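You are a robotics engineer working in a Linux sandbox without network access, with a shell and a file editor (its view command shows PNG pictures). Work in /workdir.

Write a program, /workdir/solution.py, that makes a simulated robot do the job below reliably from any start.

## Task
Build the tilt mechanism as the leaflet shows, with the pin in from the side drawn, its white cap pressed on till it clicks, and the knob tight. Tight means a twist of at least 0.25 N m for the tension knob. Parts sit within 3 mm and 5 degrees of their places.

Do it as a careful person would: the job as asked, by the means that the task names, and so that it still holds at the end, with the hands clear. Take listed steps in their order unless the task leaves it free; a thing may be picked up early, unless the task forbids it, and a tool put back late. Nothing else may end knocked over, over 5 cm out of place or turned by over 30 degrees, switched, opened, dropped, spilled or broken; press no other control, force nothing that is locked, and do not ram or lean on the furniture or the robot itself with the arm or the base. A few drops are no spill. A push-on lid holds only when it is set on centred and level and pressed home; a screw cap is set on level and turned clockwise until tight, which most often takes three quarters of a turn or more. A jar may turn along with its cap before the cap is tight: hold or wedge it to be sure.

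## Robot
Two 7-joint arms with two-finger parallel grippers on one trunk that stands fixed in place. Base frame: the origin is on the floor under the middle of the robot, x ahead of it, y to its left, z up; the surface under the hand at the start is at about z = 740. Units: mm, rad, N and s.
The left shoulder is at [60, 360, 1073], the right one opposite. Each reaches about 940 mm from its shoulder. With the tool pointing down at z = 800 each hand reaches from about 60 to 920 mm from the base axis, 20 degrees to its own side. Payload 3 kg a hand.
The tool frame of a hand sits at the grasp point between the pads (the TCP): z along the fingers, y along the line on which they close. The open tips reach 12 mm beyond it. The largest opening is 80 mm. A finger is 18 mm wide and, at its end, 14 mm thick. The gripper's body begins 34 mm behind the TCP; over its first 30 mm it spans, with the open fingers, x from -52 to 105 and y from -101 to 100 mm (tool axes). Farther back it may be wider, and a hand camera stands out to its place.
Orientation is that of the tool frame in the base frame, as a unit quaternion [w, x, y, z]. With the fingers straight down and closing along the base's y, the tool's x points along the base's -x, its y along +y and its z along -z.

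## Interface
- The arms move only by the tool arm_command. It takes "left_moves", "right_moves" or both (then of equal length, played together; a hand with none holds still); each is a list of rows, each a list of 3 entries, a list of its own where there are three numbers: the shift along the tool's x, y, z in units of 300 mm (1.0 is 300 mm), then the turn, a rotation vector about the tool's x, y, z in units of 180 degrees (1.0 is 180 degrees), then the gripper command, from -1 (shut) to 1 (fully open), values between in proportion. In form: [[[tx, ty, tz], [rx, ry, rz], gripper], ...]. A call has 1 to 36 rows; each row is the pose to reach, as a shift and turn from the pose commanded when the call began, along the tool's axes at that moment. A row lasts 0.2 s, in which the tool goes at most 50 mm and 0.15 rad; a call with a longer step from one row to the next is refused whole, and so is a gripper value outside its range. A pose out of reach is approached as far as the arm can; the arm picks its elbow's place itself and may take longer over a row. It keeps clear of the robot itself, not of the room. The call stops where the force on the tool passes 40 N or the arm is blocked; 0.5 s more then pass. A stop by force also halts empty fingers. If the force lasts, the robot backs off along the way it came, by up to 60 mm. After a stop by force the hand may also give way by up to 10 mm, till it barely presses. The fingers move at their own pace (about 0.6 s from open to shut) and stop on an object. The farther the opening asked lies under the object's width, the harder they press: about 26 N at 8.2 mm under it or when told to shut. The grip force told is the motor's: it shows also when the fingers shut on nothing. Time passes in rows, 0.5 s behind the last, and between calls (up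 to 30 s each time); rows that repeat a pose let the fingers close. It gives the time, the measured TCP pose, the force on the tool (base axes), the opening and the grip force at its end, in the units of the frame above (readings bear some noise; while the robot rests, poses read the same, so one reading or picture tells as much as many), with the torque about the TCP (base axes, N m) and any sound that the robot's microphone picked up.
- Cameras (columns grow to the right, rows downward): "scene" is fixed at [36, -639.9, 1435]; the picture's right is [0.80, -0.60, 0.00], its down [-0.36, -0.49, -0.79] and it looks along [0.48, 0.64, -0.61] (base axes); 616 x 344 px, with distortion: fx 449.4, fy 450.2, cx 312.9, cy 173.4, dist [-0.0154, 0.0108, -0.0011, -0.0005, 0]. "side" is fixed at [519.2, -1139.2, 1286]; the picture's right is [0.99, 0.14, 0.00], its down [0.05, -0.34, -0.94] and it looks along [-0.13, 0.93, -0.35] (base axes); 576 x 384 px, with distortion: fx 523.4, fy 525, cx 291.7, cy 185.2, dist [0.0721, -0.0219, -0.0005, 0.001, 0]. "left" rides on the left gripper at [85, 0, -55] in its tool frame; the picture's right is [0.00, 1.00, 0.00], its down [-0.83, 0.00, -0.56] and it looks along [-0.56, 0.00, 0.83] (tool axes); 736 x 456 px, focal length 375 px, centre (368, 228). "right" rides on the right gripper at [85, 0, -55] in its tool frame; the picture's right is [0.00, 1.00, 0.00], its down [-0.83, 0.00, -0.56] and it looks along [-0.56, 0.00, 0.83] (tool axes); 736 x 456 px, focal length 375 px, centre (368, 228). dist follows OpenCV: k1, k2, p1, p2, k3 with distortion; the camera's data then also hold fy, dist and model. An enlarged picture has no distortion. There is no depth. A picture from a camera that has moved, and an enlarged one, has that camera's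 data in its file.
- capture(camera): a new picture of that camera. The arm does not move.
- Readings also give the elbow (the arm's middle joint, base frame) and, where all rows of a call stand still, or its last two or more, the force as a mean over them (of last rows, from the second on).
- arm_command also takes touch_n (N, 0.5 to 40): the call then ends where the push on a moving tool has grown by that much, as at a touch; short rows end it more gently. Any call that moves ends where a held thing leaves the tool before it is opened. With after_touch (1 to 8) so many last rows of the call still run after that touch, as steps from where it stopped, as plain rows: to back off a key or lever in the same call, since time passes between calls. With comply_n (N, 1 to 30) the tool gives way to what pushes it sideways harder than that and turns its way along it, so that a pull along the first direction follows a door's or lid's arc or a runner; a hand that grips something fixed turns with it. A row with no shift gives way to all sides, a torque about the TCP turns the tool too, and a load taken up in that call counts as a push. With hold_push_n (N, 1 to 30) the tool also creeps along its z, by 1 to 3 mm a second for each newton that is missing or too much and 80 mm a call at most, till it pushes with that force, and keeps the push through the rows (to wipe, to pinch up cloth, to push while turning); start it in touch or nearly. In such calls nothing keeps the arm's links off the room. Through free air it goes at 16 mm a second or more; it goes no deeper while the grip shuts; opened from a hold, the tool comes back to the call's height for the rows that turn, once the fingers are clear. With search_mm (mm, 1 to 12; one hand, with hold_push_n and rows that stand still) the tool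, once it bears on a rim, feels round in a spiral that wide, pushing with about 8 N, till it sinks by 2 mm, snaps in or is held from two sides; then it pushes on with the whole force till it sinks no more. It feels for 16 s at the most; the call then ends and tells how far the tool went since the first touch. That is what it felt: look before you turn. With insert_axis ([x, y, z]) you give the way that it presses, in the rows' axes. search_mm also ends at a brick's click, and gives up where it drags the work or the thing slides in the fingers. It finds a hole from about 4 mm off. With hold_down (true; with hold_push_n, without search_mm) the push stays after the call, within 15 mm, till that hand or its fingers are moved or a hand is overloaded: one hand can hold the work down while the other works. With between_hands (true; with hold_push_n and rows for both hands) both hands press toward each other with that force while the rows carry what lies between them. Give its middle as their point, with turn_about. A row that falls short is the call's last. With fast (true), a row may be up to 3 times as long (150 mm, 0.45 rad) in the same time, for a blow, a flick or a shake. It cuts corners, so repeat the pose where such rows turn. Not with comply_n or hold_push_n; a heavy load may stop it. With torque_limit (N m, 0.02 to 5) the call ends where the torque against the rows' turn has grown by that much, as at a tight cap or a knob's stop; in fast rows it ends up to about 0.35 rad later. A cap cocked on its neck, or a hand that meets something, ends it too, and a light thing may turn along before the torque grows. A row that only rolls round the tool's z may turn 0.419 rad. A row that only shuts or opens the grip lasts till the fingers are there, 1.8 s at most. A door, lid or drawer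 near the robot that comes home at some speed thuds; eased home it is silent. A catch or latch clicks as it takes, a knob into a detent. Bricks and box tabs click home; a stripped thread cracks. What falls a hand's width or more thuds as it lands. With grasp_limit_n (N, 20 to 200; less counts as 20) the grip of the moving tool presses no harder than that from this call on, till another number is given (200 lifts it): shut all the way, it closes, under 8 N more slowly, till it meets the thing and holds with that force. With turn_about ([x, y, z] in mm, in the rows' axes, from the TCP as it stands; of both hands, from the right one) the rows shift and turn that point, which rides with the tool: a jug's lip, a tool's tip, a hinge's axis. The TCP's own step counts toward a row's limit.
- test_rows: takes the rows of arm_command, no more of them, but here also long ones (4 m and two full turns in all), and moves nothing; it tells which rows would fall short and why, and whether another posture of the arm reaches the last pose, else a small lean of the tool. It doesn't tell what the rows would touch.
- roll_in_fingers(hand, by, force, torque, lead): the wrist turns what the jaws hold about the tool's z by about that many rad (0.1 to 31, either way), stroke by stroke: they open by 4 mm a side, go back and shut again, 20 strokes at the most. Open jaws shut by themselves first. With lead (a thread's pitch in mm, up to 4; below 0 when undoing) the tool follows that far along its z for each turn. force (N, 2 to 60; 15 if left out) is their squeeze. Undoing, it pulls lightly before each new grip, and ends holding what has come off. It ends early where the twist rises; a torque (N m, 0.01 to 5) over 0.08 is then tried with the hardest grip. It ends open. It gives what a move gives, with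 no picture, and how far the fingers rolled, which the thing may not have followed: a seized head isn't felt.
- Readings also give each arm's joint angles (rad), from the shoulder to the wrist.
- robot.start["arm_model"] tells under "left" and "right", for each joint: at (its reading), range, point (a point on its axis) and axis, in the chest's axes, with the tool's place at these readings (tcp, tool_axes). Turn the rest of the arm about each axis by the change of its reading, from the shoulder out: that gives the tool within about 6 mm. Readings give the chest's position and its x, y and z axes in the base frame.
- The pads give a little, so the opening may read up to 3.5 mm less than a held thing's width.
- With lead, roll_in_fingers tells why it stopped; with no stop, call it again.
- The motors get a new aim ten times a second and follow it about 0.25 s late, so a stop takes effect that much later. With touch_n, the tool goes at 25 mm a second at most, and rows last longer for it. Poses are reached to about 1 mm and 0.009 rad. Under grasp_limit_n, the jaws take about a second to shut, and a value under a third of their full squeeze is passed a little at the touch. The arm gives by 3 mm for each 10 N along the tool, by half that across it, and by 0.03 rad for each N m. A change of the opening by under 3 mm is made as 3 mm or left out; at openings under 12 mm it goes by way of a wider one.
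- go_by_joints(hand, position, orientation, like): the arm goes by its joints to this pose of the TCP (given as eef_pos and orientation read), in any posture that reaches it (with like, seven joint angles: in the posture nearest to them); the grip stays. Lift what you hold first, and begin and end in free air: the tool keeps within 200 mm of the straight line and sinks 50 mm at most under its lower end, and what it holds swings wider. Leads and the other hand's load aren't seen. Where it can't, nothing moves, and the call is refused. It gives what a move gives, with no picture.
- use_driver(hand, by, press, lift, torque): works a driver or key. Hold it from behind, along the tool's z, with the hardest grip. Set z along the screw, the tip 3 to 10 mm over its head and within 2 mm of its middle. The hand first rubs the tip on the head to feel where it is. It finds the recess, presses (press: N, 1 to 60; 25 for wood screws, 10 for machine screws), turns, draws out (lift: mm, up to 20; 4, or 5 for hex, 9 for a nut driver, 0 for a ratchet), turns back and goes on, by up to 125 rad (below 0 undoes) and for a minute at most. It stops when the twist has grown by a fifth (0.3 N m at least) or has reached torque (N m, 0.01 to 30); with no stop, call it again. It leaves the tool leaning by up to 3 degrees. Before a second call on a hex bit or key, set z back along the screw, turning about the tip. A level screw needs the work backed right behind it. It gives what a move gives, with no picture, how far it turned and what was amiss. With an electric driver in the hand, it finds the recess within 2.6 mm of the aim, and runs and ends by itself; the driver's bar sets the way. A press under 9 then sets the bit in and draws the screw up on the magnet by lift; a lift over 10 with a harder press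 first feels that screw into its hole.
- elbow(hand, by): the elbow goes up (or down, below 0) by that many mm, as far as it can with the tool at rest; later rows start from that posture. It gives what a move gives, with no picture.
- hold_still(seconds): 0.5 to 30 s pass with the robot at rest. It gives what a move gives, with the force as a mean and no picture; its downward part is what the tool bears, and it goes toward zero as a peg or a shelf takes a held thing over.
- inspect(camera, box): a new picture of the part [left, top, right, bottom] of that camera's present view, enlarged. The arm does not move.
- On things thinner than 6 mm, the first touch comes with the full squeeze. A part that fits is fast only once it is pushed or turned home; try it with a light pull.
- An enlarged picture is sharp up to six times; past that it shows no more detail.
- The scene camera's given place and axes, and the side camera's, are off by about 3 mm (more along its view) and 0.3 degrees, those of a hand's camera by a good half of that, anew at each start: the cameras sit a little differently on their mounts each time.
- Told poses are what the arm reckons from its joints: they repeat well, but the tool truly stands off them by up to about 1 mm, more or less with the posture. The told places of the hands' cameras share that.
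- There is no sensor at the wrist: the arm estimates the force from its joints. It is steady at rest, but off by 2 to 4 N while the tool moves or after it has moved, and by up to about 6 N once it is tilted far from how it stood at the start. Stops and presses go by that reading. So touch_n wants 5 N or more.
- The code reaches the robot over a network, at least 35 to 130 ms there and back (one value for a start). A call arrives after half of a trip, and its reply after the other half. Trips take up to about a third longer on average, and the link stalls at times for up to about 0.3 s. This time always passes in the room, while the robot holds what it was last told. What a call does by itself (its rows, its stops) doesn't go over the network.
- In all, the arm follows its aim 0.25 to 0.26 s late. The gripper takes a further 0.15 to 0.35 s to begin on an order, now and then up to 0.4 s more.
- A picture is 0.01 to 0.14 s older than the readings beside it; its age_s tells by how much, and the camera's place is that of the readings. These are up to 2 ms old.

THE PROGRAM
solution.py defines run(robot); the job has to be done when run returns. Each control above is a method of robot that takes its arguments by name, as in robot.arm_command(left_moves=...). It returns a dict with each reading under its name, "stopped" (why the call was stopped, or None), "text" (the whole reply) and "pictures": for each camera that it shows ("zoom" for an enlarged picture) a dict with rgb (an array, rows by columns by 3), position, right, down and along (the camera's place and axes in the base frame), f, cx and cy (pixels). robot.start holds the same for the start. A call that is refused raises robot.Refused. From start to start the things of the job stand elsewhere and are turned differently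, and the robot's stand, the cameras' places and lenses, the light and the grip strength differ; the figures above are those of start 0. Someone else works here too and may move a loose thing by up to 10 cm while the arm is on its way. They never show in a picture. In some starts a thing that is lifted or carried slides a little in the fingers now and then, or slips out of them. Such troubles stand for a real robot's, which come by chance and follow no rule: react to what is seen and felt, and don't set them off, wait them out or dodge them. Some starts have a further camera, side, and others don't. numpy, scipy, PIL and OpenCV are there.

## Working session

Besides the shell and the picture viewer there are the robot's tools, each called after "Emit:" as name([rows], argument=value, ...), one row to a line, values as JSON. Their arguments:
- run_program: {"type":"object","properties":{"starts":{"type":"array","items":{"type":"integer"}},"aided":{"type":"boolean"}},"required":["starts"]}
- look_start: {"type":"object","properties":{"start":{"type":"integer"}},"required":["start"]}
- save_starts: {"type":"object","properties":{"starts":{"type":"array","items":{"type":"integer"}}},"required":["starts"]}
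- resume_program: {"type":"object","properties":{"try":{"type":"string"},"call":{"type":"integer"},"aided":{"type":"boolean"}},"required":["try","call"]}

Start 0 reads:
time_s: 0.0
left_eef_pos: [647.0, 249.5, 1102.0]
left_orientation: [0.0, -0.001, 1.0, 0.0]
left_force: [0.0, 0.0, 0.0]
left_torque: [0.0, 0.0, 0.0]
left_opening: 80.0
left_finger_force: 0.0
left_joint angles: [0.094, 0.129, 0.098, 1.826, -0.014, 1.187, 0.197]
left_elbow: [181.0, 340.9, 1376.2]
right_eef_pos: [608.5, -235.5, 1088.6]
right_orientation: [-0.001, 0.0, 1.0, 0.0]
right_force: [0.0, 0.0, 0.0]
right_torque: [0.0, 0.0, 0.0]
right_opening: 80.0
right_finger_force: 0.1
right_joint angles: [0.141, 0.031, 0.084, 1.983, -0.002, 1.129, 0.223]
right_elbow: [150.2, -340.0, 1386.2]
chest position: [-0.1, -0.0, 1073.0]
chest axes: [[1.0, 0.0004, 0.0], [-0.0004, 1.0, 0.0], [0.0, 0.0, 1.0]]
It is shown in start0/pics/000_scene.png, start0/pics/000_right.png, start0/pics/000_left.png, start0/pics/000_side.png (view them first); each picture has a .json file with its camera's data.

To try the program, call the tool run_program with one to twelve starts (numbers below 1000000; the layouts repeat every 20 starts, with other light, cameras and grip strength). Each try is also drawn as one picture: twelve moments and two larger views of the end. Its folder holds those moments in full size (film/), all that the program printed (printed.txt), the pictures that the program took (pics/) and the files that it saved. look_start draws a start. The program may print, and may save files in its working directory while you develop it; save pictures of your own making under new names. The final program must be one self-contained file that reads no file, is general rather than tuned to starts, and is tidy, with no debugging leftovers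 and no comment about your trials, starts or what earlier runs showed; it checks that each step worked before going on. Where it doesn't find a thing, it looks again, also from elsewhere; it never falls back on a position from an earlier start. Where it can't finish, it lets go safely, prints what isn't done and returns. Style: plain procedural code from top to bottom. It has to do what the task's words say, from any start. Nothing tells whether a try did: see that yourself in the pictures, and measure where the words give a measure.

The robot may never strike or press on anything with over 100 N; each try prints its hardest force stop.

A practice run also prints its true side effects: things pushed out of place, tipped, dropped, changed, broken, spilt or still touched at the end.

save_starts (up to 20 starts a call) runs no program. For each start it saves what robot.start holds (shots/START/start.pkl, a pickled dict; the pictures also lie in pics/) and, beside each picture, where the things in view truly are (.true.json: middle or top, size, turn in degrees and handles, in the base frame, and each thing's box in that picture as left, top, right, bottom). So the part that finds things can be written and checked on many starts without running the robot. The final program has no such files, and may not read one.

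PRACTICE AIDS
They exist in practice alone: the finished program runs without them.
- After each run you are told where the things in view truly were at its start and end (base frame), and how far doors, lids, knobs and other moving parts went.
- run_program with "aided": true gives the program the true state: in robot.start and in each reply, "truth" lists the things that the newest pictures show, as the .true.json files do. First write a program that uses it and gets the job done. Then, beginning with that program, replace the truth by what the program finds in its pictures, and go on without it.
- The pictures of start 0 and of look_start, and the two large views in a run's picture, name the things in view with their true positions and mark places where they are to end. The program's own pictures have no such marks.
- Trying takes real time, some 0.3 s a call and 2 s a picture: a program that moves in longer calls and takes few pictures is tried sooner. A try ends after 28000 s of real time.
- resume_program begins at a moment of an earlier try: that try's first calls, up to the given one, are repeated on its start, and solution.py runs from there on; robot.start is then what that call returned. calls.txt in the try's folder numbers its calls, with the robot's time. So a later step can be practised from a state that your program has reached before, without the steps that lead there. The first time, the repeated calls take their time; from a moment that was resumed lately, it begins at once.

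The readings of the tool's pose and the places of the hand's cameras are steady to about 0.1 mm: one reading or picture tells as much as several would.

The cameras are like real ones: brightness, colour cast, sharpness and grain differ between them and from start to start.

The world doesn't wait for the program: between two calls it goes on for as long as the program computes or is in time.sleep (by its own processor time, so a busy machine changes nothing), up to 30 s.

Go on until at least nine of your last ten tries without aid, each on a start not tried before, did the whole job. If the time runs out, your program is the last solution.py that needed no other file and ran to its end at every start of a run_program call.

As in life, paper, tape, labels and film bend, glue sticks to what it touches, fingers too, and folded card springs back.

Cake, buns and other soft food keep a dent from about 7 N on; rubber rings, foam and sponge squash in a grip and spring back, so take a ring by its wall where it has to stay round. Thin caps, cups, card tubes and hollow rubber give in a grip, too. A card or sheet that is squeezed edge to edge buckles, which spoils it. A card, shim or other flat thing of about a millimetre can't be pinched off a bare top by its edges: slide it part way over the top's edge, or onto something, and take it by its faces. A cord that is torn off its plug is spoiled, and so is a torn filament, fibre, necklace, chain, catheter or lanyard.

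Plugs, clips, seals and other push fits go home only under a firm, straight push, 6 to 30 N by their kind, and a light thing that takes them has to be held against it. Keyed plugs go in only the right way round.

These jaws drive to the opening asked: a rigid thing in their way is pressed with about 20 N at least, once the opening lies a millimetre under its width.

```bash
cd /workdir; ls -laR . | head -50; for f in start0/pics/*.json; do echo $f; cat $f; echo; done; nproc; free -g; python3 -V
```

```text
.:
total 16
drwxr-xr-x  4 agent agent 4096 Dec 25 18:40 .
drwxr-xr-x 22 root  root  4096 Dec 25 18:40 ..
drwxr-xr-x  2 agent agent 4096 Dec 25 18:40 pics
drwxr-xr-x  3 agent agent 4096 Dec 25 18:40 start0

./pics:
total 8
drwxr-xr-x 2 agent agent 4096 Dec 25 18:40 .
drwxr-xr-x 4 agent agent 4096 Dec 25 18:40 ..

./start0:
total 12
drwxr-xr-x 3 agent agent 4096 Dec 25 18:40 .
drwxr-xr-x 4 agent agent 4096 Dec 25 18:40 ..
drwxr-xr-x 2 agent agent 4096 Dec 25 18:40 pics

./start0/pics:
total 1436
drwxr-xr-x 2 agent agent   4096 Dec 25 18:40 .
drwxr-xr-x 3 agent agent   4096 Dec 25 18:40 ..
-rw-r--r-- 1 agent agent    194 Jan  1  1970 000_left.json
-rw-r--r-- 1 agent agent 401609 Jan  1  1970 000_left.png
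-rw-r--r-- 1 agent agent    189 Jan  1  1970 000_right.json
-rw-r--r-- 1 agent agent 385123 Jan  1  1970 000_right.png
-rw-r--r-- 1 agent agent    275 Jan  1  1970 000_scene.json
-rw-r--r-- 1 agent agent 304073 Jan  1  1970 000_scene.png
-rw-r--r-- 1 agent agent    271 Jan  1  1970 000_side.json
-rw-r--r-- 1 agent agent 342900 Jan  1  1970 000_side.png
start0/pics/000_left.json
{"position": [561.5, 249.3, 1157.5], "right": [-0.0007, 1.0, -0.0002], "down": [0.8273, 0.0007, 0.5619], "along": [0.5619, 0.0003, -0.8273], "f": 374.8, "cx": 368.0, "cy": 228.0, "age_s": 0.075}
start0/pics/000_right.json
{"position": [523.8, -235.3, 1143.6], "right": [-0.0002, 1.0, 0.0], "down": [0.8284, 0.0002, 0.5601], "along": [0.5601, 0.0001, -0.8284], "f": 374.8, "cx": 368.0, "cy": 228.0, "age_s": 0.1}
start0/pics/000_scene.json
{"position": [36.0, -639.9, 1435.0], "right": [0.8001, -0.5998, 0.0], "down": [-0.3646, -0.4864, -0.794], "along": [0.4763, 0.6353, -0.6079], "f": 449.4, "cx": 312.9, "cy": 173.4, "fy": 450.2, "dist": [-0.0154, 0.0108, -0.0011, -0.0005, 0], "model": "radial", "age_s": 0.088}
start0/pics/000_side.json
{"position": [519.2, -1139.2, 1286.0], "right": [0.99, 0.1413, 0.0], "down": [0.049, -0.3433, -0.938], "along": [-0.1325, 0.9286, -0.3467], "f": 523.4, "cx": 291.7, "cy": 185.2, "fy": 525.0, "dist": [0.0721, -0.0219, -0.0005, 0.001, 0], "model": "radial", "age_s": 0.095}
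2
               total        used        free      shared  buff/cache   available
Mem:               3           0           3           0           0           3
Swap:              0           0           0
Python 3.13.15
```

View /workdir/start0/pics/000_scene.png

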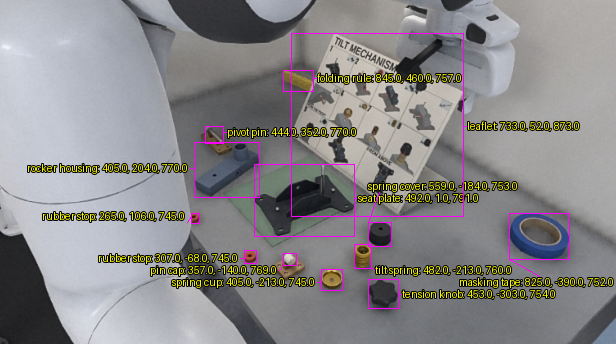

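View /workdir/start0/pics/000_right.png

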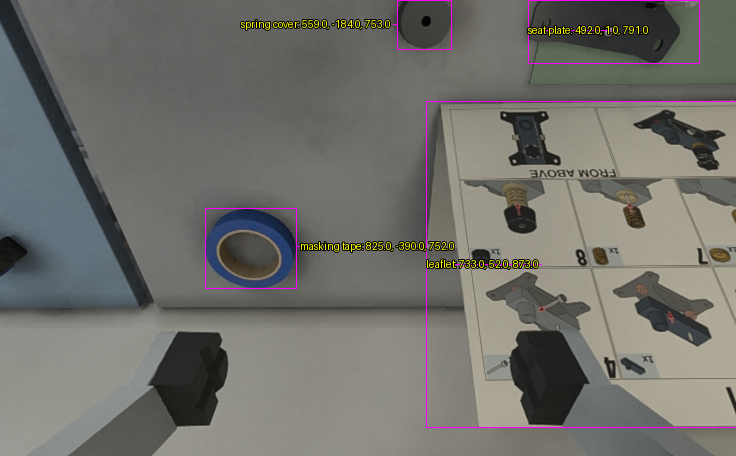

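View /workdir/start0/pics/000_left.png

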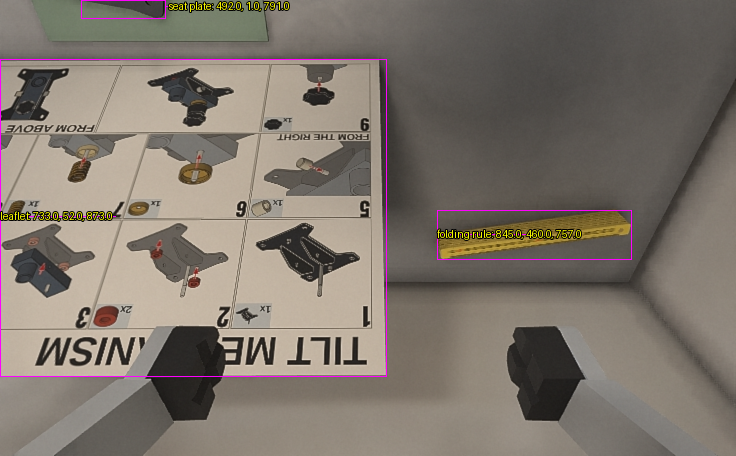

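View /workdir/start0/pics/000_side.png

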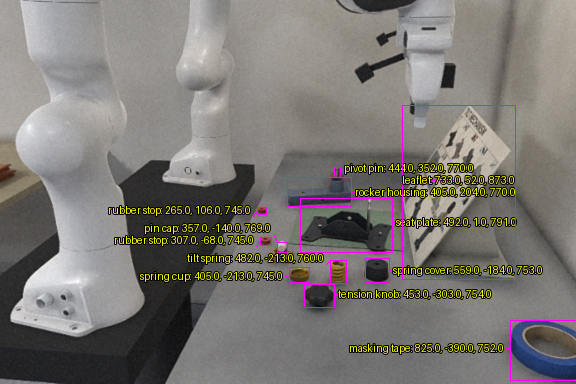

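Emit:
save_starts(starts=[0,1,2,3,4,5,6,7,8,9,10,11,12,13,14,15,16,17,18,19])

```text
shots/0: start.pkl, pics/000_scene.true.json, pics/000_right.true.json, pics/000_left.true.json, pics/000_side.true.json
shots/1: start.pkl, pics/000_scene.true.json, pics/000_right.true.json, pics/000_left.true.json, pics/000_side.true.json
shots/2: start.pkl, pics/000_scene.true.json, pics/000_right.true.json, pics/000_left.true.json, pics/000_side.true.json
shots/3: start.pkl, pics/000_scene.true.json, pics/000_right.true.json, pics/000_left.true.json, pics/000_side.true.json
shots/4: start.pkl, pics/000_scene.true.json, pics/000_right.true.json, pics/000_left.true.json, pics/000_side.true.json
shots/5: start.pkl, pics/000_scene.true.json, pics/000_right.true.json, pics/000_left.true.json, pics/000_side.true.json
shots/6: start.pkl, pics/000_scene.true.json, pics/000_right.true.json, pics/000_left.true.json, pics/000_side.true.json
shots/7: start.pkl, pics/000_scene.true.json, pics/000_right.true.json, pics/000_left.true.json, pics/000_side.true.json
shots/8: start.pkl, pics/000_scene.true.json, pics/000_right.true.json, pics/000_left.true.json, pics/000_side.true.json
shots/9: start.pkl, pics/000_scene.true.json, pics/000_right.true.json, pics/000_left.true.json, pics/000_side.true.json
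shots/10: start.pkl, pics/000_scene.true.json, pics/000_right.true.json, pics/000_left.true.json, pics/000_side.true.json
shots/11: start.pkl, pics/000_scene.true.json, pics/000_right.true.json, pics/000_left.true.json, pics/000_side.true.json
shots/12: start.pkl, pics/000_scene.true.json, pics/000_right.true.json, pics/000_left.true.json, pics/000_side.true.json
shots/13: start.pkl, pics/000_scene.true.json, pics/000_right.true.json, pics/000_left.true.json, pics/000_side.true.json
shots/14: start.pkl, pics/000_scene.true.json, pics/000_right.true.json, pics/000_left.true.json, pics/000_side.true.json
shots/15: start.pkl, pics/000_scene.true.json, pics/000_right.true.json, pics/000_left.true.json, pics/000_side.true.json
shots/16: start.pkl, pics/000_scene.true.json, pics/000_right.true.json, pics/000_left.true.json, pics/000_side.true.json
shots/17: start.pkl, pics/000_scene.true.json, pics/000_right.true.json, pics/000_left.true.json, pics/000_side.true.json
shots/18: start.pkl, pics/000_scene.true.json, pics/000_right.true.json, pics/000_left.true.json, pics/000_side.true.json
shots/19: start.pkl, pics/000_scene.true.json, pics/000_right.true.json, pics/000_left.true.json, pics/000_side.true.json
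```

```bash
cd /workdir; ls -R shots | head -40; cat shots/0/pics/*scene.true.json
```

```text
shots:
0
1
10
11
12
13
14
15
16
17
18
19
2
3
4
5
6
7
8
9

shots/0:
pics
start.pkl

shots/0/pics:
000_left.json
000_left.png
000_left.true.json
000_right.json
000_right.png
000_right.true.json
000_scene.json
000_scene.png
000_scene.true.json
000_side.json
000_side.png
000_side.true.json

{"time_s": 0.0, "things": [{"name": "seat plate", "centre": [492.0, 1.0, 791.0], "size": [144.0, 200.0, 96.0], "yaw": -99.0, "tilt": 0, "foot_top_z": [743.0, 839.0], "box": [254, 164, 354, 236]}, {"name": "rubber stop", "centre": [307.0, -68.0, 745.0], "size": [24.0, 24.0, 10.0], "yaw": 96.0, "tilt": 0, "foot_top_z": [740.0, 750.0], "box": [244, 250, 256, 263]}, {"name": "rubber stop", "centre": [265.0, 106.0, 745.0], "size": [24.0, 24.0, 10.0], "yaw": 160.0, "tilt": 0, "foot_top_z": [740.0, 750.0], "box": [191, 213, 199, 223]}, {"name": "rocker housing", "centre": [405.0, 204.0, 770.0], "size": [51.0, 172.0, 60.0], "yaw": 107.0, "tilt": 0, "foot_top_z": [740.0, 800.0], "box": [194, 142, 259, 197]}, {"name": "pivot pin", "centre": [444.0, 352.0, 770.0], "size": [18.0, 18.0, 86.0], "yaw": 0.0, "tilt": 90, "foot_top_z": [760.0, 780.0], "box": [205, 126, 223, 143]}, {"name": "spring cup", "centre": [405.0, -213.0, 745.0], "size": [40.0, 40.0, 11.0], "yaw": 73.0, "tilt": 0, "foot_top_z": [740.0, 751.0], "box": [321, 269, 342, 290]}, {"name": "tilt spring", "centre": [482.0, -213.0, 760.0], "size": [32.0, 32.0, 40.0], "yaw": 103.0, "tilt": 0, "foot_top_z": [740.0, 780.0], "box": [354, 244, 371, 268]}, {"name": "spring cover", "centre": [559.0, -184.0, 753.0], "size": [49.0, 49.0, 27.0], "yaw": -147.0, "tilt": 0, "foot_top_z": [740.0, 767.0], "box": [368, 222, 391, 246]}, {"name": "pin cap", "centre":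 [357.0, -140.0, 769.0], "size": [18.0, 18.0, 17.0], "yaw": 180.0, "tilt": 90, "foot_top_z": [758.0, 779.0], "box": [283, 253, 296, 265]}, {"name": "tension knob", "centre": [453.0, -303.0, 754.0], "size": [46.0, 53.0, 28.0], "yaw": 151.0, "tilt": 0, "foot_top_z": [740.0, 768.0], "box": [368, 279, 398, 308]}, {"name": "leaflet", "centre": [733.0, 52.0, 873.0], "size": [420.0, 193.0, 265.0], "yaw": -90.0, "tilt": 0, "foot_top_z": [740.0, 1005.0], "box": [291, 33, 463, 216]}, {"name": "masking tape", "centre": [825.0, -390.0, 752.0], "size": [112.0, 112.0, 25.0], "yaw": -90.0, "tilt": 0, "foot_top_z": [740.0, 765.0], "box": [509, 213, 569, 259]}, {"name": "folding rule", "centre": [845.0, 460.0, 757.0], "size": [235.0, 17.0, 34.0], "yaw": -80.0, "tilt": 0, "foot_top_z": [740.0, 774.0], "box": [283, 70, 313, 91]}]}
```

```bash
cd /workdir; cat > show_truth.py <<'E'
import json,glob,sys
for s in range(20):
    d={}
    for f in sorted(glob.glob(f'shots/{s}/pics/*.true.json')):
        for t in json.load(open(f))['things']:
            d[(t['name'],tuple(t['centre']))]=t
    print('start',s, [f.split('_')[-1][:-5] for f in sorted(glob.glob(f'shots/{s}/pics/*.png'))])
    for k in sorted(d):
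        t=d[k]; print('   ',t['name'].ljust(16),t['centre'],t['size'],t['yaw'],t['tilt'],t['foot_top_z'], {a:b for a,b in t.items() if a not in('name','centre','size','yaw','tilt','foot_top_z','box')} or '')
E
python3 show_truth.py | head -150
python3 -c "
import pickle
d=pickle.load(open('shots/0/start.pkl','rb'))
for k,v in d.items():
    if k!='pictures': print(k,v)
print(d['pictures']['scene'].keys())
"
```

```text
start 0 ['lef', 'righ', 'scen', 'sid']
    folding rule     [845.0, 460.0, 757.0] [235.0, 17.0, 34.0] -80.0 0 [740.0, 774.0] 
    leaflet          [733.0, 52.0, 873.0] [420.0, 193.0, 265.0] -90.0 0 [740.0, 1005.0] 
    masking tape     [825.0, -390.0, 752.0] [112.0, 112.0, 25.0] -90.0 0 [740.0, 765.0] 
    pin cap          [357.0, -140.0, 769.0] [18.0, 18.0, 17.0] 180.0 90 [758.0, 779.0] 
    pivot pin        [444.0, 352.0, 770.0] [18.0, 18.0, 86.0] 0.0 90 [760.0, 780.0] 
    rocker housing   [405.0, 204.0, 770.0] [51.0, 172.0, 60.0] 107.0 0 [740.0, 800.0] 
    rubber stop      [265.0, 106.0, 745.0] [24.0, 24.0, 10.0] 160.0 0 [740.0, 750.0] 
    rubber stop      [307.0, -68.0, 745.0] [24.0, 24.0, 10.0] 96.0 0 [740.0, 750.0] 
    seat plate       [492.0, 1.0, 791.0] [144.0, 200.0, 96.0] -99.0 0 [743.0, 839.0] 
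    spring cover     [559.0, -184.0, 753.0] [49.0, 49.0, 27.0] -147.0 0 [740.0, 767.0] 
    spring cup       [405.0, -213.0, 745.0] [40.0, 40.0, 11.0] 73.0 0 [740.0, 751.0] 
    tension knob     [453.0, -303.0, 754.0] [46.0, 53.0, 28.0] 151.0 0 [740.0, 768.0] 
    tilt spring      [482.0, -213.0, 760.0] [32.0, 32.0, 40.0] 103.0 0 [740.0, 780.0] 
start 1 ['lef', 'righ', 'scen', 'sid']
    leaflet          [870.0, -2.0, 873.0] [420.0, 193.0, 265.0] -90.0 0 [740.0, 1005.0] 
    pin cap          [457.0, -90.0, 769.0] [18.0, 18.0, 17.0] 180.0 90 [758.0, 779.0] 
    pivot pin        [545.0, 402.0, 770.0] [18.0, 18.0, 86.0] 0.0 90 [760.0, 780.0] 
    rocker housing   [688.0, 368.0, 770.0] [51.0, 172.0, 60.0] 28.0 0 [740.0, 800.0] 
    rubber stop      [432.0, 471.0, 745.0] [24.0, 24.0, 10.0] -79.0 0 [740.0, 750.0] 
    rubber stop      [460.0, 373.0, 745.0] [24.0, 24.0, 10.0] -99.0 0 [740.0, 750.0] 
    seat plate       [518.0, 115.0, 791.0] [144.0, 200.0, 96.0] 14.0 0 [743.0, 839.0] 
    spring cover     [540.0, -257.0, 753.0] [49.0, 49.0, 27.0] 57.0 0 [740.0, 767.0] 
    spring cup       [529.0, -71.0, 745.0] [40.0, 40.0, 11.0] -143.0 0 [740.0, 751.0] 
    tension knob     [631.0, -118.0, 754.0] [46.0, 53.0, 28.0] -170.0 0 [740.0, 768.0] 
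    tilt spring      [402.0, -84.0, 760.0] [32.0, 32.0, 40.0] 25.0 0 [740.0, 780.0] 
start 2 ['lef', 'righ', 'scen', 'sid']
    pin cap          [557.0, -40.0, 769.0] [18.0, 18.0, 17.0] 180.0 90 [758.0, 779.0] 
    pivot pin        [645.0, 452.0, 770.0] [18.0, 18.0, 86.0] 0.0 90 [760.0, 780.0] 
    rocker housing   [532.0, 461.0, 770.0] [51.0, 172.0, 60.0] 89.0 0 [740.0, 800.0] 
    rubber stop      [481.0, 187.0, 745.0] [24.0, 24.0, 10.0] 85.0 0 [740.0, 750.0] 
    rubber stop      [497.0, 99.0, 745.0] [24.0, 24.0, 10.0] -119.0 0 [740.0, 750.0] 
    seat plate       [726.0, 155.0, 791.0] [144.0, 200.0, 96.0] 139.0 0 [743.0, 839.0] 
    spring cover     [772.0, -203.0, 753.0] [49.0, 49.0, 27.0] 126.0 0 [740.0, 767.0] 
    spring cup       [588.0, -168.0, 745.0] [40.0, 40.0, 11.0] 51.0 0 [740.0, 751.0] 
    tension knob     [750.0, -59.0, 754.0] [46.0, 53.0, 28.0] 34.0 0 [740.0, 768.0] 
    tilt spring      [660.0, -127.0, 760.0] [32.0, 32.0, 40.0] 156.0 0 [740.0, 780.0] 
start 3 ['lef', 'righ', 'scen', 'sid']
    pin cap          [507.0, -140.0, 769.0] [18.0, 18.0, 17.0] 180.0 90 [758.0, 779.0] 
    pivot pin        [594.0, 352.0, 770.0] [18.0, 18.0, 86.0] 0.0 90 [760.0, 780.0] 
    rocker housing   [713.0, 360.0, 770.0] [51.0, 172.0, 60.0] -150.0 0 [740.0, 800.0] 
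    rubber stop      [474.0, 87.0, 745.0] [24.0, 24.0, 10.0] -68.0 0 [740.0, 750.0] 
    rubber stop      [499.0, 256.0, 745.0] [24.0, 24.0, 10.0] 161.0 0 [740.0, 750.0] 
    seat plate       [585.0, 72.0, 791.0] [144.0, 200.0, 96.0] -1.0 0 [743.0, 839.0] 
    spring cover     [718.0, -166.0, 753.0] [49.0, 49.0, 27.0] 88.0 0 [740.0, 767.0] 
    spring cup       [594.0, -132.0, 745.0] [40.0, 40.0, 11.0] -74.0 0 [740.0, 751.0] 
    tension knob     [585.0, -239.0, 754.0] [46.0, 53.0, 28.0] 11.0 0 [740.0, 768.0] 
    tilt spring      [688.0, -101.0, 760.0] [32.0, 32.0, 40.0] 147.0 0 [740.0, 780.0] 
start 4 ['lef', 'righ', 'scen', 'sid']
    leaflet          [892.0, 4.0, 873.0] [420.0, 193.0, 265.0] -92.0 0 [740.0, 1005.0] 
    pin cap          [507.0, -40.0, 769.0] [18.0, 18.0, 17.0] 180.0 90 [758.0, 779.0] 
    pivot pin        [594.0, 452.0, 770.0] [18.0, 18.0, 86.0] 0.0 90 [760.0, 780.0] 
    rocker housing   [724.0, 412.0, 770.0] [51.0, 172.0, 60.0] -38.0 0 [740.0, 800.0] 
    rubber stop      [467.0, 323.0, 745.0] [24.0, 24.0, 10.0] -180.0 0 [740.0, 750.0] 
    rubber stop      [552.0, 305.0, 745.0] [24.0, 24.0, 10.0] 141.0 0 [740.0, 750.0] 
    seat plate       [545.0, 152.0, 791.0] [144.0, 200.0, 96.0] -54.0 0 [743.0, 839.0] 
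    spring cover     [723.0, -178.0, 753.0] [49.0, 49.0, 27.0] 172.0 0 [740.0, 767.0] 
    spring cup       [699.0, -73.0, 745.0] [40.0, 40.0, 11.0] -109.0 0 [740.0, 751.0] 
    tension knob     [549.0, -256.0, 754.0] [46.0, 53.0, 28.0] -159.0 0 [740.0, 768.0] 
    tilt spring      [596.0, -103.0, 760.0] [32.0, 32.0, 40.0] 123.0 0 [740.0, 780.0] 
start 5 ['lef', 'righ', 'scen', 'sid']
    pin cap          [507.0, -140.0, 769.0] [18.0, 18.0, 17.0] 180.0 90 [758.0, 779.0] 
    pivot pin        [595.0, 352.0, 770.0] [18.0, 18.0, 86.0] 0.0 90 [760.0, 780.0] 
    rocker housing   [724.0, 258.0, 770.0] [51.0, 172.0, 60.0] -138.0 0 [740.0, 800.0] 
    rubber stop      [436.0, 306.0, 745.0] [24.0, 24.0, 10.0] 129.0 0 [740.0, 750.0] 
    rubber stop      [466.0, 449.0, 745.0] [24.0, 24.0, 10.0] 84.0 0 [740.0, 750.0] 
    seat plate       [658.0, 39.0, 791.0] [144.0, 200.0, 96.0] 98.0 0 [743.0, 839.0] 
    spring cover     [762.0, -245.0, 753.0] [49.0, 49.0, 27.0] 45.0 0 [740.0, 767.0] 
    spring cup       [466.0, -83.0, 745.0] [40.0, 40.0, 11.0] 25.0 0 [740.0, 751.0] 
    tension knob     [670.0, -152.0, 754.0] [46.0, 53.0, 28.0] 172.0 0 [740.0, 768.0] 
    tilt spring      [459.0, 20.0, 760.0] [32.0, 32.0, 40.0] -5.0 0 [740.0, 780.0] 
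start 6 ['lef', 'righ', 'scen', 'sid']
    leaflet          [782.0, -44.0, 873.0] [420.0, 193.0, 265.0] -102.0 0 [740.0, 1005.0] 
    pin cap          [357.0, -240.0, 769.0] [18.0, 18.0, 17.0] 180.0 90 [758.0, 779.0] 
    pivot pin        [445.0, 252.0, 770.0] [18.0, 18.0, 86.0] 0.0 90 [760.0, 780.0] 
    rocker housing   [495.0, 132.0, 770.0] [51.0, 172.0, 60.0] -105.0 0 [740.0, 800.0] 
    rubber stop      [372.0, 166.0, 745.0] [24.0, 24.0, 10.0] -29.0 0 [740.0, 750.0] 
    rubber stop      [531.0, 292.0, 745.0] [24.0, 24.0, 10.0] -7.0 0 [740.0, 750.0] 
    seat plate       [421.0, -87.0, 791.0] [144.0, 200.0, 96.0] -122.0 0 [743.0, 839.0] 
    spring cover     [602.0, -219.0, 753.0] [49.0, 49.0, 27.0] -93.0 0 [740.0, 767.0] 
    spring cup       [509.0, -306.0, 745.0] [40.0, 40.0, 11.0] -158.0 0 [740.0, 751.0] 
    tension knob     [497.0, -385.0, 754.0] [46.0, 53.0, 28.0] -140.0 0 [740.0, 768.0] 
    tilt spring      [310.0, -278.0, 760.0] [32.0, 32.0, 40.0] 174.0 0 [740.0, 780.0] 
start 7 ['lef', 'righ', 'scen', 'sid']
    pin cap          [557.0, -40.0, 769.0] [18.0, 18.0, 17.0] 180.0 90 [758.0, 779.0] 
    pivot pin        [645.0, 452.0, 770.0] [18.0, 18.0, 86.0] 0.0 90 [760.0, 780.0] 
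    rocker housing   [543.0, 406.0, 770.0] [51.0, 172.0, 60.0] 32.0 0 [740.0, 800.0] 
    rubber stop      [487.0, 123.0, 745.0] [24.0, 24.0, 10.0] -116.0 0 [740.0, 750.0] 
    rubber stop      [705.0, 441.0, 745.0] [24.0, 24.0, 10.0] -51.0 0 [740.0, 750.0] 
    seat plate       [707.0, 149.0, 791.0] [144.0, 200.0, 96.0] 74.0 0 [743.0, 839.0] 
    spring cover     [774.0, -60.0, 753.0] [49.0, 49.0, 27.0] -67.0 0 [740.0, 767.0] 
    spring cup       [630.0, -291.0, 745.0] [40.0, 40.0, 11.0] -117.0 0 [740.0, 751.0] 
    tension knob     [677.0, -128.0, 754.0] [46.0, 53.0, 28.0] 69.0 0 [740.0, 768.0] 
    tilt spring      [568.0, -118.0, 760.0] [32.0, 32.0, 40.0] -108.0 0 [740.0, 780.0] 
start 8 ['lef', 'righ', 'scen', 'sid']
    pin cap          [507.0, -190.0, 769.0] [18.0, 18.0, 17.0] 180.0 90 [758.0, 779.0] 
    pivot pin        [594.0, 302.0, 770.0] [18.0, 18.0, 86.0] 0.0 90 [760.0, 780.0] 
    rocker housing   [665.0, 266.0, 770.0] [51.0, 172.0, 60.0] -9.0 0 [740.0, 800.0] 
    rubber stop      [502.0, 380.0, 745.0] [24.0, 24.0, 10.0] 138.0 0 [740.0, 750.0] 
    rubber stop      [656.0, 132.0, 745.0] [24.0, 24.0, 10.0] 69.0 0 [740.0, 750.0] 
    seat plate       [615.0, -64.0, 791.0] [144.0, 200.0, 96.0] -91.0 0 [743.0, 839.0] 
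    spring cover     [877.0, -308.0, 753.0] [49.0, 49.0, 27.0] -106.0 0 [740.0, 767.0] 
    spring cup       [448.0, -138.0, 745.0] [40.0, 40.0, 11.0] -108.0 0 [740.0, 751.0] 
    tension knob     [645.0, -205.0, 754.0] [46.0, 53.0, 28.0] -85.0 0 [740.0, 768.0] 
    tilt spring      [590.0, -326.0, 760.0] [32.0, 32.0, 40.0] 7.0 0 [740.0, 780.0] 
start 9 ['lef', 'righ', 'scen', 'sid']
    pin cap          [457.0, -90.0, 769.0] [18.0, 18.0, 17.0] 180.0 90 [758.0, 779.0] 
    pivot pin        [545.0, 402.0, 770.0] [18.0, 18.0, 86.0] 0.0 90 [760.0, 780.0] 
    rocker housing   [591.0, 300.0, 770.0] [51.0, 172.0, 60.0] -90.0 0 [740.0, 800.0] 
    rubber stop      [417.0, 161.0, 745.0] [24.0, 24.0, 10.0] 126.0 0 [740.0, 750.0] 
    rubber stop      [471.0, 365.0, 745.0] [24.0, 24.0, 10.0] -12.0 0 [740.0, 750.0] 
    seat plate       [592.0, 93.0, 791.0] [144.0, 200.0, 96.0] 30.0 0 [743.0, 839.0] 
    spring cover     [409.0, -13.0, 753.0] [49.0, 49.0, 27.0] -124.0 0 [740.0, 767.0] 
    spring cup       [669.0, -88.0, 745.0] [40.0, 40.0, 11.0] 128.0 0 [740.0, 751.0] 
    tension knob     [638.0, -225.0, 754.0] [46.0, 53.0, 28.0] 118.0 0 [740.0, 768.0] 
    tilt spring      [524.0, -196.0, 760.0] [32.0, 32.0, 40.0] 26.0 0 [740.0, 780.0] 
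start 10 ['lef', 'righ', 'scen', 'sid']
    pin cap          [557.0, -40.0, 769.0] [18.0, 18.0, 17.0] 180.0 90 [758.0, 779.0] 
    pivot pin        [645.0, 452.0, 770.0] [18.0, 18.0, 86.0] 0.0 90 [760.0, 780.0] 
    rocker housing   [784.0, 432.0, 770.0] [51.0, 172.0, 60.0] -9.0 0 [740.0, 800.0] 
    rubber stop      [469.0, 202.0, 745.0] [24.0, 24.0, 10.0] 114.0 0 [740.0, 750.0] 
    rubber stop      [508.0, 139.0, 745.0] [24.0, 24.0, 10.0] 29.0 0 [740.0, 750.0] 
    seat plate       [699.0, 135.0, 791.0] [144.0, 200.0, 96.0] -86.0 0 [743.0, 839.0] 
    spring cover     [693.0, -192.0, 753.0] [49.0, 49.0, 27.0] -31.0 0 [740.0, 767.0] 
    spring cup       [729.0, -21.0, 745.0] [40.0, 40.0, 11.0] -72.0 0 [740.0, 751.0] 
    tension knob     [663.0, 290.0, 754.0] [46.0, 53.0, 28.0] -156.0 0 [740.0, 768.0] 
    tilt spring      [498.0, 27.0, 760.0] [32.0, 32.0, 40.0] -93.0 0 [740.0, 780.0] 
start 11 ['lef', 'righ', 'scen', 'sid']
    leaflet          [739.0, 57.0, 873.0] [420.0, 193.0, 265.0] -89.0 0 [740.0, 1005.0] 
    pin cap          [357.0, -140.0, 769.0] [18.0, 18.0, 17.0] 180.0 90 [758.0, 779.0] 
    pivot pin        [445.0, 352.0, 770.0] [18.0, 18.0, 86.0] 0.0 90 [760.0, 780.0] 
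    rocker housing   [522.0, 332.0, 770.0] [51.0, 172.0, 60.0] 179.0 0 [740.0, 800.0] 
    rubber stop      [392.0, 242.0, 745.0] [24.0, 24.0, 10.0] -30.0 0 [740.0, 750.0] 
    rubber stop      [580.0, 250.0, 745.0] [24.0, 24.0, 10.0] 60.0 0 [740.0, 750.0] 
    seat plate       [470.0, 71.0, 791.0] [144.0, 200.0, 96.0] 173.0 0 [743.0, 839.0] 
    spring cover     [330.0, -59.0, 753.0] [49.0, 49.0, 27.0] 133.0 0 [740.0, 767.0] 
    spring cup       [491.0, -358.0, 745.0] [40.0, 40.0, 11.0] -104.0 0 [740.0, 751.0] 
    tension knob     [484.0, -206.0, 754.0] [46.0, 53.0, 28.0] -140.0 0 [740.0, 768.0] 
    tilt spring      [662.0, -323.0, 760.0] [32.0, 32.0, 40.0] -157.0 0 [740.0, 780.0] 
start 12 ['lef', 'righ', 'scen', 'sid']
    pin cap          [507.0, -90.0, 769.0] [18.0, 18.0, 17.0] 180.0 90 [758.0, 779.0] 
    pivot pin        [595.0, 402.0, 770.0] [18.0, 18.0, 86.0] 0.0 90 [760.0, 780.0] 
    rocker housing   [493.0, 275.0, 770.0] [51.0, 172.0, 60.0] -66.0 0 [740.0, 800.0] 
    rubber stop      [437.0, 8.0, 745.0] [24.0, 24.0, 10.0] 161.0 0 [740.0, 750.0] 
    rubber stop      [473.0, 401.0, 745.0] [24.0, 24.0, 10.0] 23.0 0 [740.0, 750.0] 
    seat plate       [697.0, 101.0, 791.0] [144.0, 200.0, 96.0] 1.0 0 [743.0, 839.0] 
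    spring cover     [746.0, -125.0, 753.0] [49.0, 49.0, 27.0] -99.0 0 [740.0, 767.0] 
    spring cup       [651.0, -348.0, 745.0] [40.0, 40.0, 11.0] -85.0 0 [740.0, 751.0] 
    tension knob     [545.0, -179.0, 754.0] [46.0, 53.0, 28.0] 3.0 0 [740.0, 768.0] 
    tilt spring      [432.0, -102.0, 760.0] [32.0, 32.0, 40.0] 161.0 0 [740.0, 780.0] 
stopped None
text time_s: 0.0
left_eef_pos: [647.0, 249.5, 1102.0]
left_orientation: [0.0, -0.001, 1.0, 0.0]
left_force: [0.0, 0.0, 0.0]
left_torque: [0.0, 0.0, 0.0]
left_opening: 80.0
left_finger_force: 0.0
left_joint angles: [0.094, 0.129, 0.098, 1.826, -0.014, 1.187, 0.197]
left_elbow: [181.0, 340.9, 1376.2]
right_eef_pos: [608.5, -235.5, 1088.6]
right_orientation: [-0.001, 0.0, 1.0, 0.0]
right_force: [0.0, 0.0, 0.0]
right_torque: [0.0, 0.0, 0.0]
right_opening: 80.0
right_finger_force: 0.1
right_joint angles: [0.141, 0.031, 0.084, 1.983, -0.002, 1.129, 0.223]
right_elbow: [150.2, -340.0, 1386.2]
chest position: [-0.1, -0.0, 1073.0]
chest axes: [[1.0, 0.0004, 0.0], [-0.0004, 1.0, 0.0], [0.0, 0.0, 1.0]]
time_s 0.0
left_eef_pos [647.0, 249.5, 1102.0]
left_orientation [0.0, -0.001, 1.0, 0.0]
left_force [0.0, 0.0, 0.0]
left_torque [0.0, 0.0, 0.0]
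left_opening 80.0
left_finger_force 0.0
left_joint angles [0.094, 0.129, 0.098, 1.826, -0.014, 1.187, 0.197]
left_elbow [181.0, 340.9, 1376.2]
right_eef_pos [608.5, -235.5, 1088.6]
right_orientation [-0.001, 0.0, 1.0, 0.0]
right_force [0.0, 0.0, 0.0]
right_torque [0.0, 0.0, 0.0]
right_opening 80.0
right_finger_force 0.1
right_joint angles [0.141, 0.031, 0.084, 1.983, -0.002, 1.129, 0.223]
right_elbow [150.2, -340.0, 1386.2]
chest position [-0.1, -0.0, 1073.0]
chest axes [[1.0, 0.0004, 0.0], [-0.0004, 1.0, 0.0], [0.0, 0.0, 1.0]]
arm_model {'left': {'at': [0.09372, 0.1295, 0.09774, 1.82492, -0.01396, 1.18735, 0.19635], 'range': [[-2.86234, 2.86234], [-1.72788, 1.72788], [-2.86234, 2.86234], [0.10472, 3.03687], [-2.86234, 2.86234], [-0.57596, 3.12414], [-3.64774, 2.07694]], 'point': [[60.0, 360.0, 0.0], [60.0, 360.0, 0.0], [100.6, 356.2, 313.4], [180.9, 340.5, 302.7], [560.8, 266.4, 235.7], [560.8, 266.4, 235.7], [647.1, 249.3, 128.8]], 'axis': [[0.0, 0.0, -1.0], [0.0936, 0.9956, 0.0], [-0.1286, 0.0121, -0.9916], [0.1894, 0.9818, -0.0126], [-0.9098, 0.1804, 0.3738], [0.1946, 0.9809, 0.0003], [-0.0004, -0.0003, 1.0]], 'slides': [False, False, False, False, False, False, False], 'tcp': [647.2, 249.3, 28.8], 'tool_axes': [[-1.0, -0.0006, -0.0004], [-0.0006, 1.0, 0.0003], [0.0004, 0.0003, -1.0]]}, 'right': {'at': [0.1405, 0.03176, 0.0829, 1.98269, -0.00209, 1.12888, 0.22427], 'range': [[-2.86234, 2.86234], [-1.72788, 1.72788], [-2.86234, 2.86234], [0.10472, 3.03687], [-2.86234, 2.86234], [-0.57596, 3.12414], [-3.64774, 2.07694]], 'point': [[60.0, -360.0, 0.0], [60.0, -360.0, 0.0], [69.9, -358.6, 315.8], [150.3, -340.3, 313.2], [523.0, -255.4, 222.9], [523.0, -255.4, 222.9], [608.6, -235.8, 115.8]], 'axis': [[0.0, 0.0, 1.0], [-0.1401, 0.9901, 0.0], [0.0314, 0.0044, 0.9995], [-0.2216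, 0.9751, 0.0026], [0.8805, 0.2012, -0.4292], [-0.2225, 0.9749, 0.0008], [-0.0017, 0.0004, -1.0]], 'slides': [False, False, False, False, False, False, False], 'tcp': [608.5, -235.7, 15.8], 'tool_axes': [[-1.0, -0.0001, 0.0017], [-0.0001, 1.0, 0.0004], [-0.0017, 0.0004, -1.0]]}}
dict_keys(['position', 'right', 'down', 'along', 'f', 'cx', 'cy', 'fy', 'dist', 'model', 'age_s', 'rgb'])Exception ignored on flushing sys.stdout:
BrokenPipeError: [Errno 32] Broken pipe
```

```bash
cd /workdir; python3 -c "
from PIL import Image
import glob
for k in range(2):
    W=Image.new('RGB',(616*3,344*4))
    for i in range(10):
        im=Image.open(f'shots/{k*10+i}/pics/000_scene.png')
        W.paste(im,((i%3)*616,(i//3)*344))
    W.save(f'/tmp/sheet{k}.png')
"
```

```text
(no output)
```

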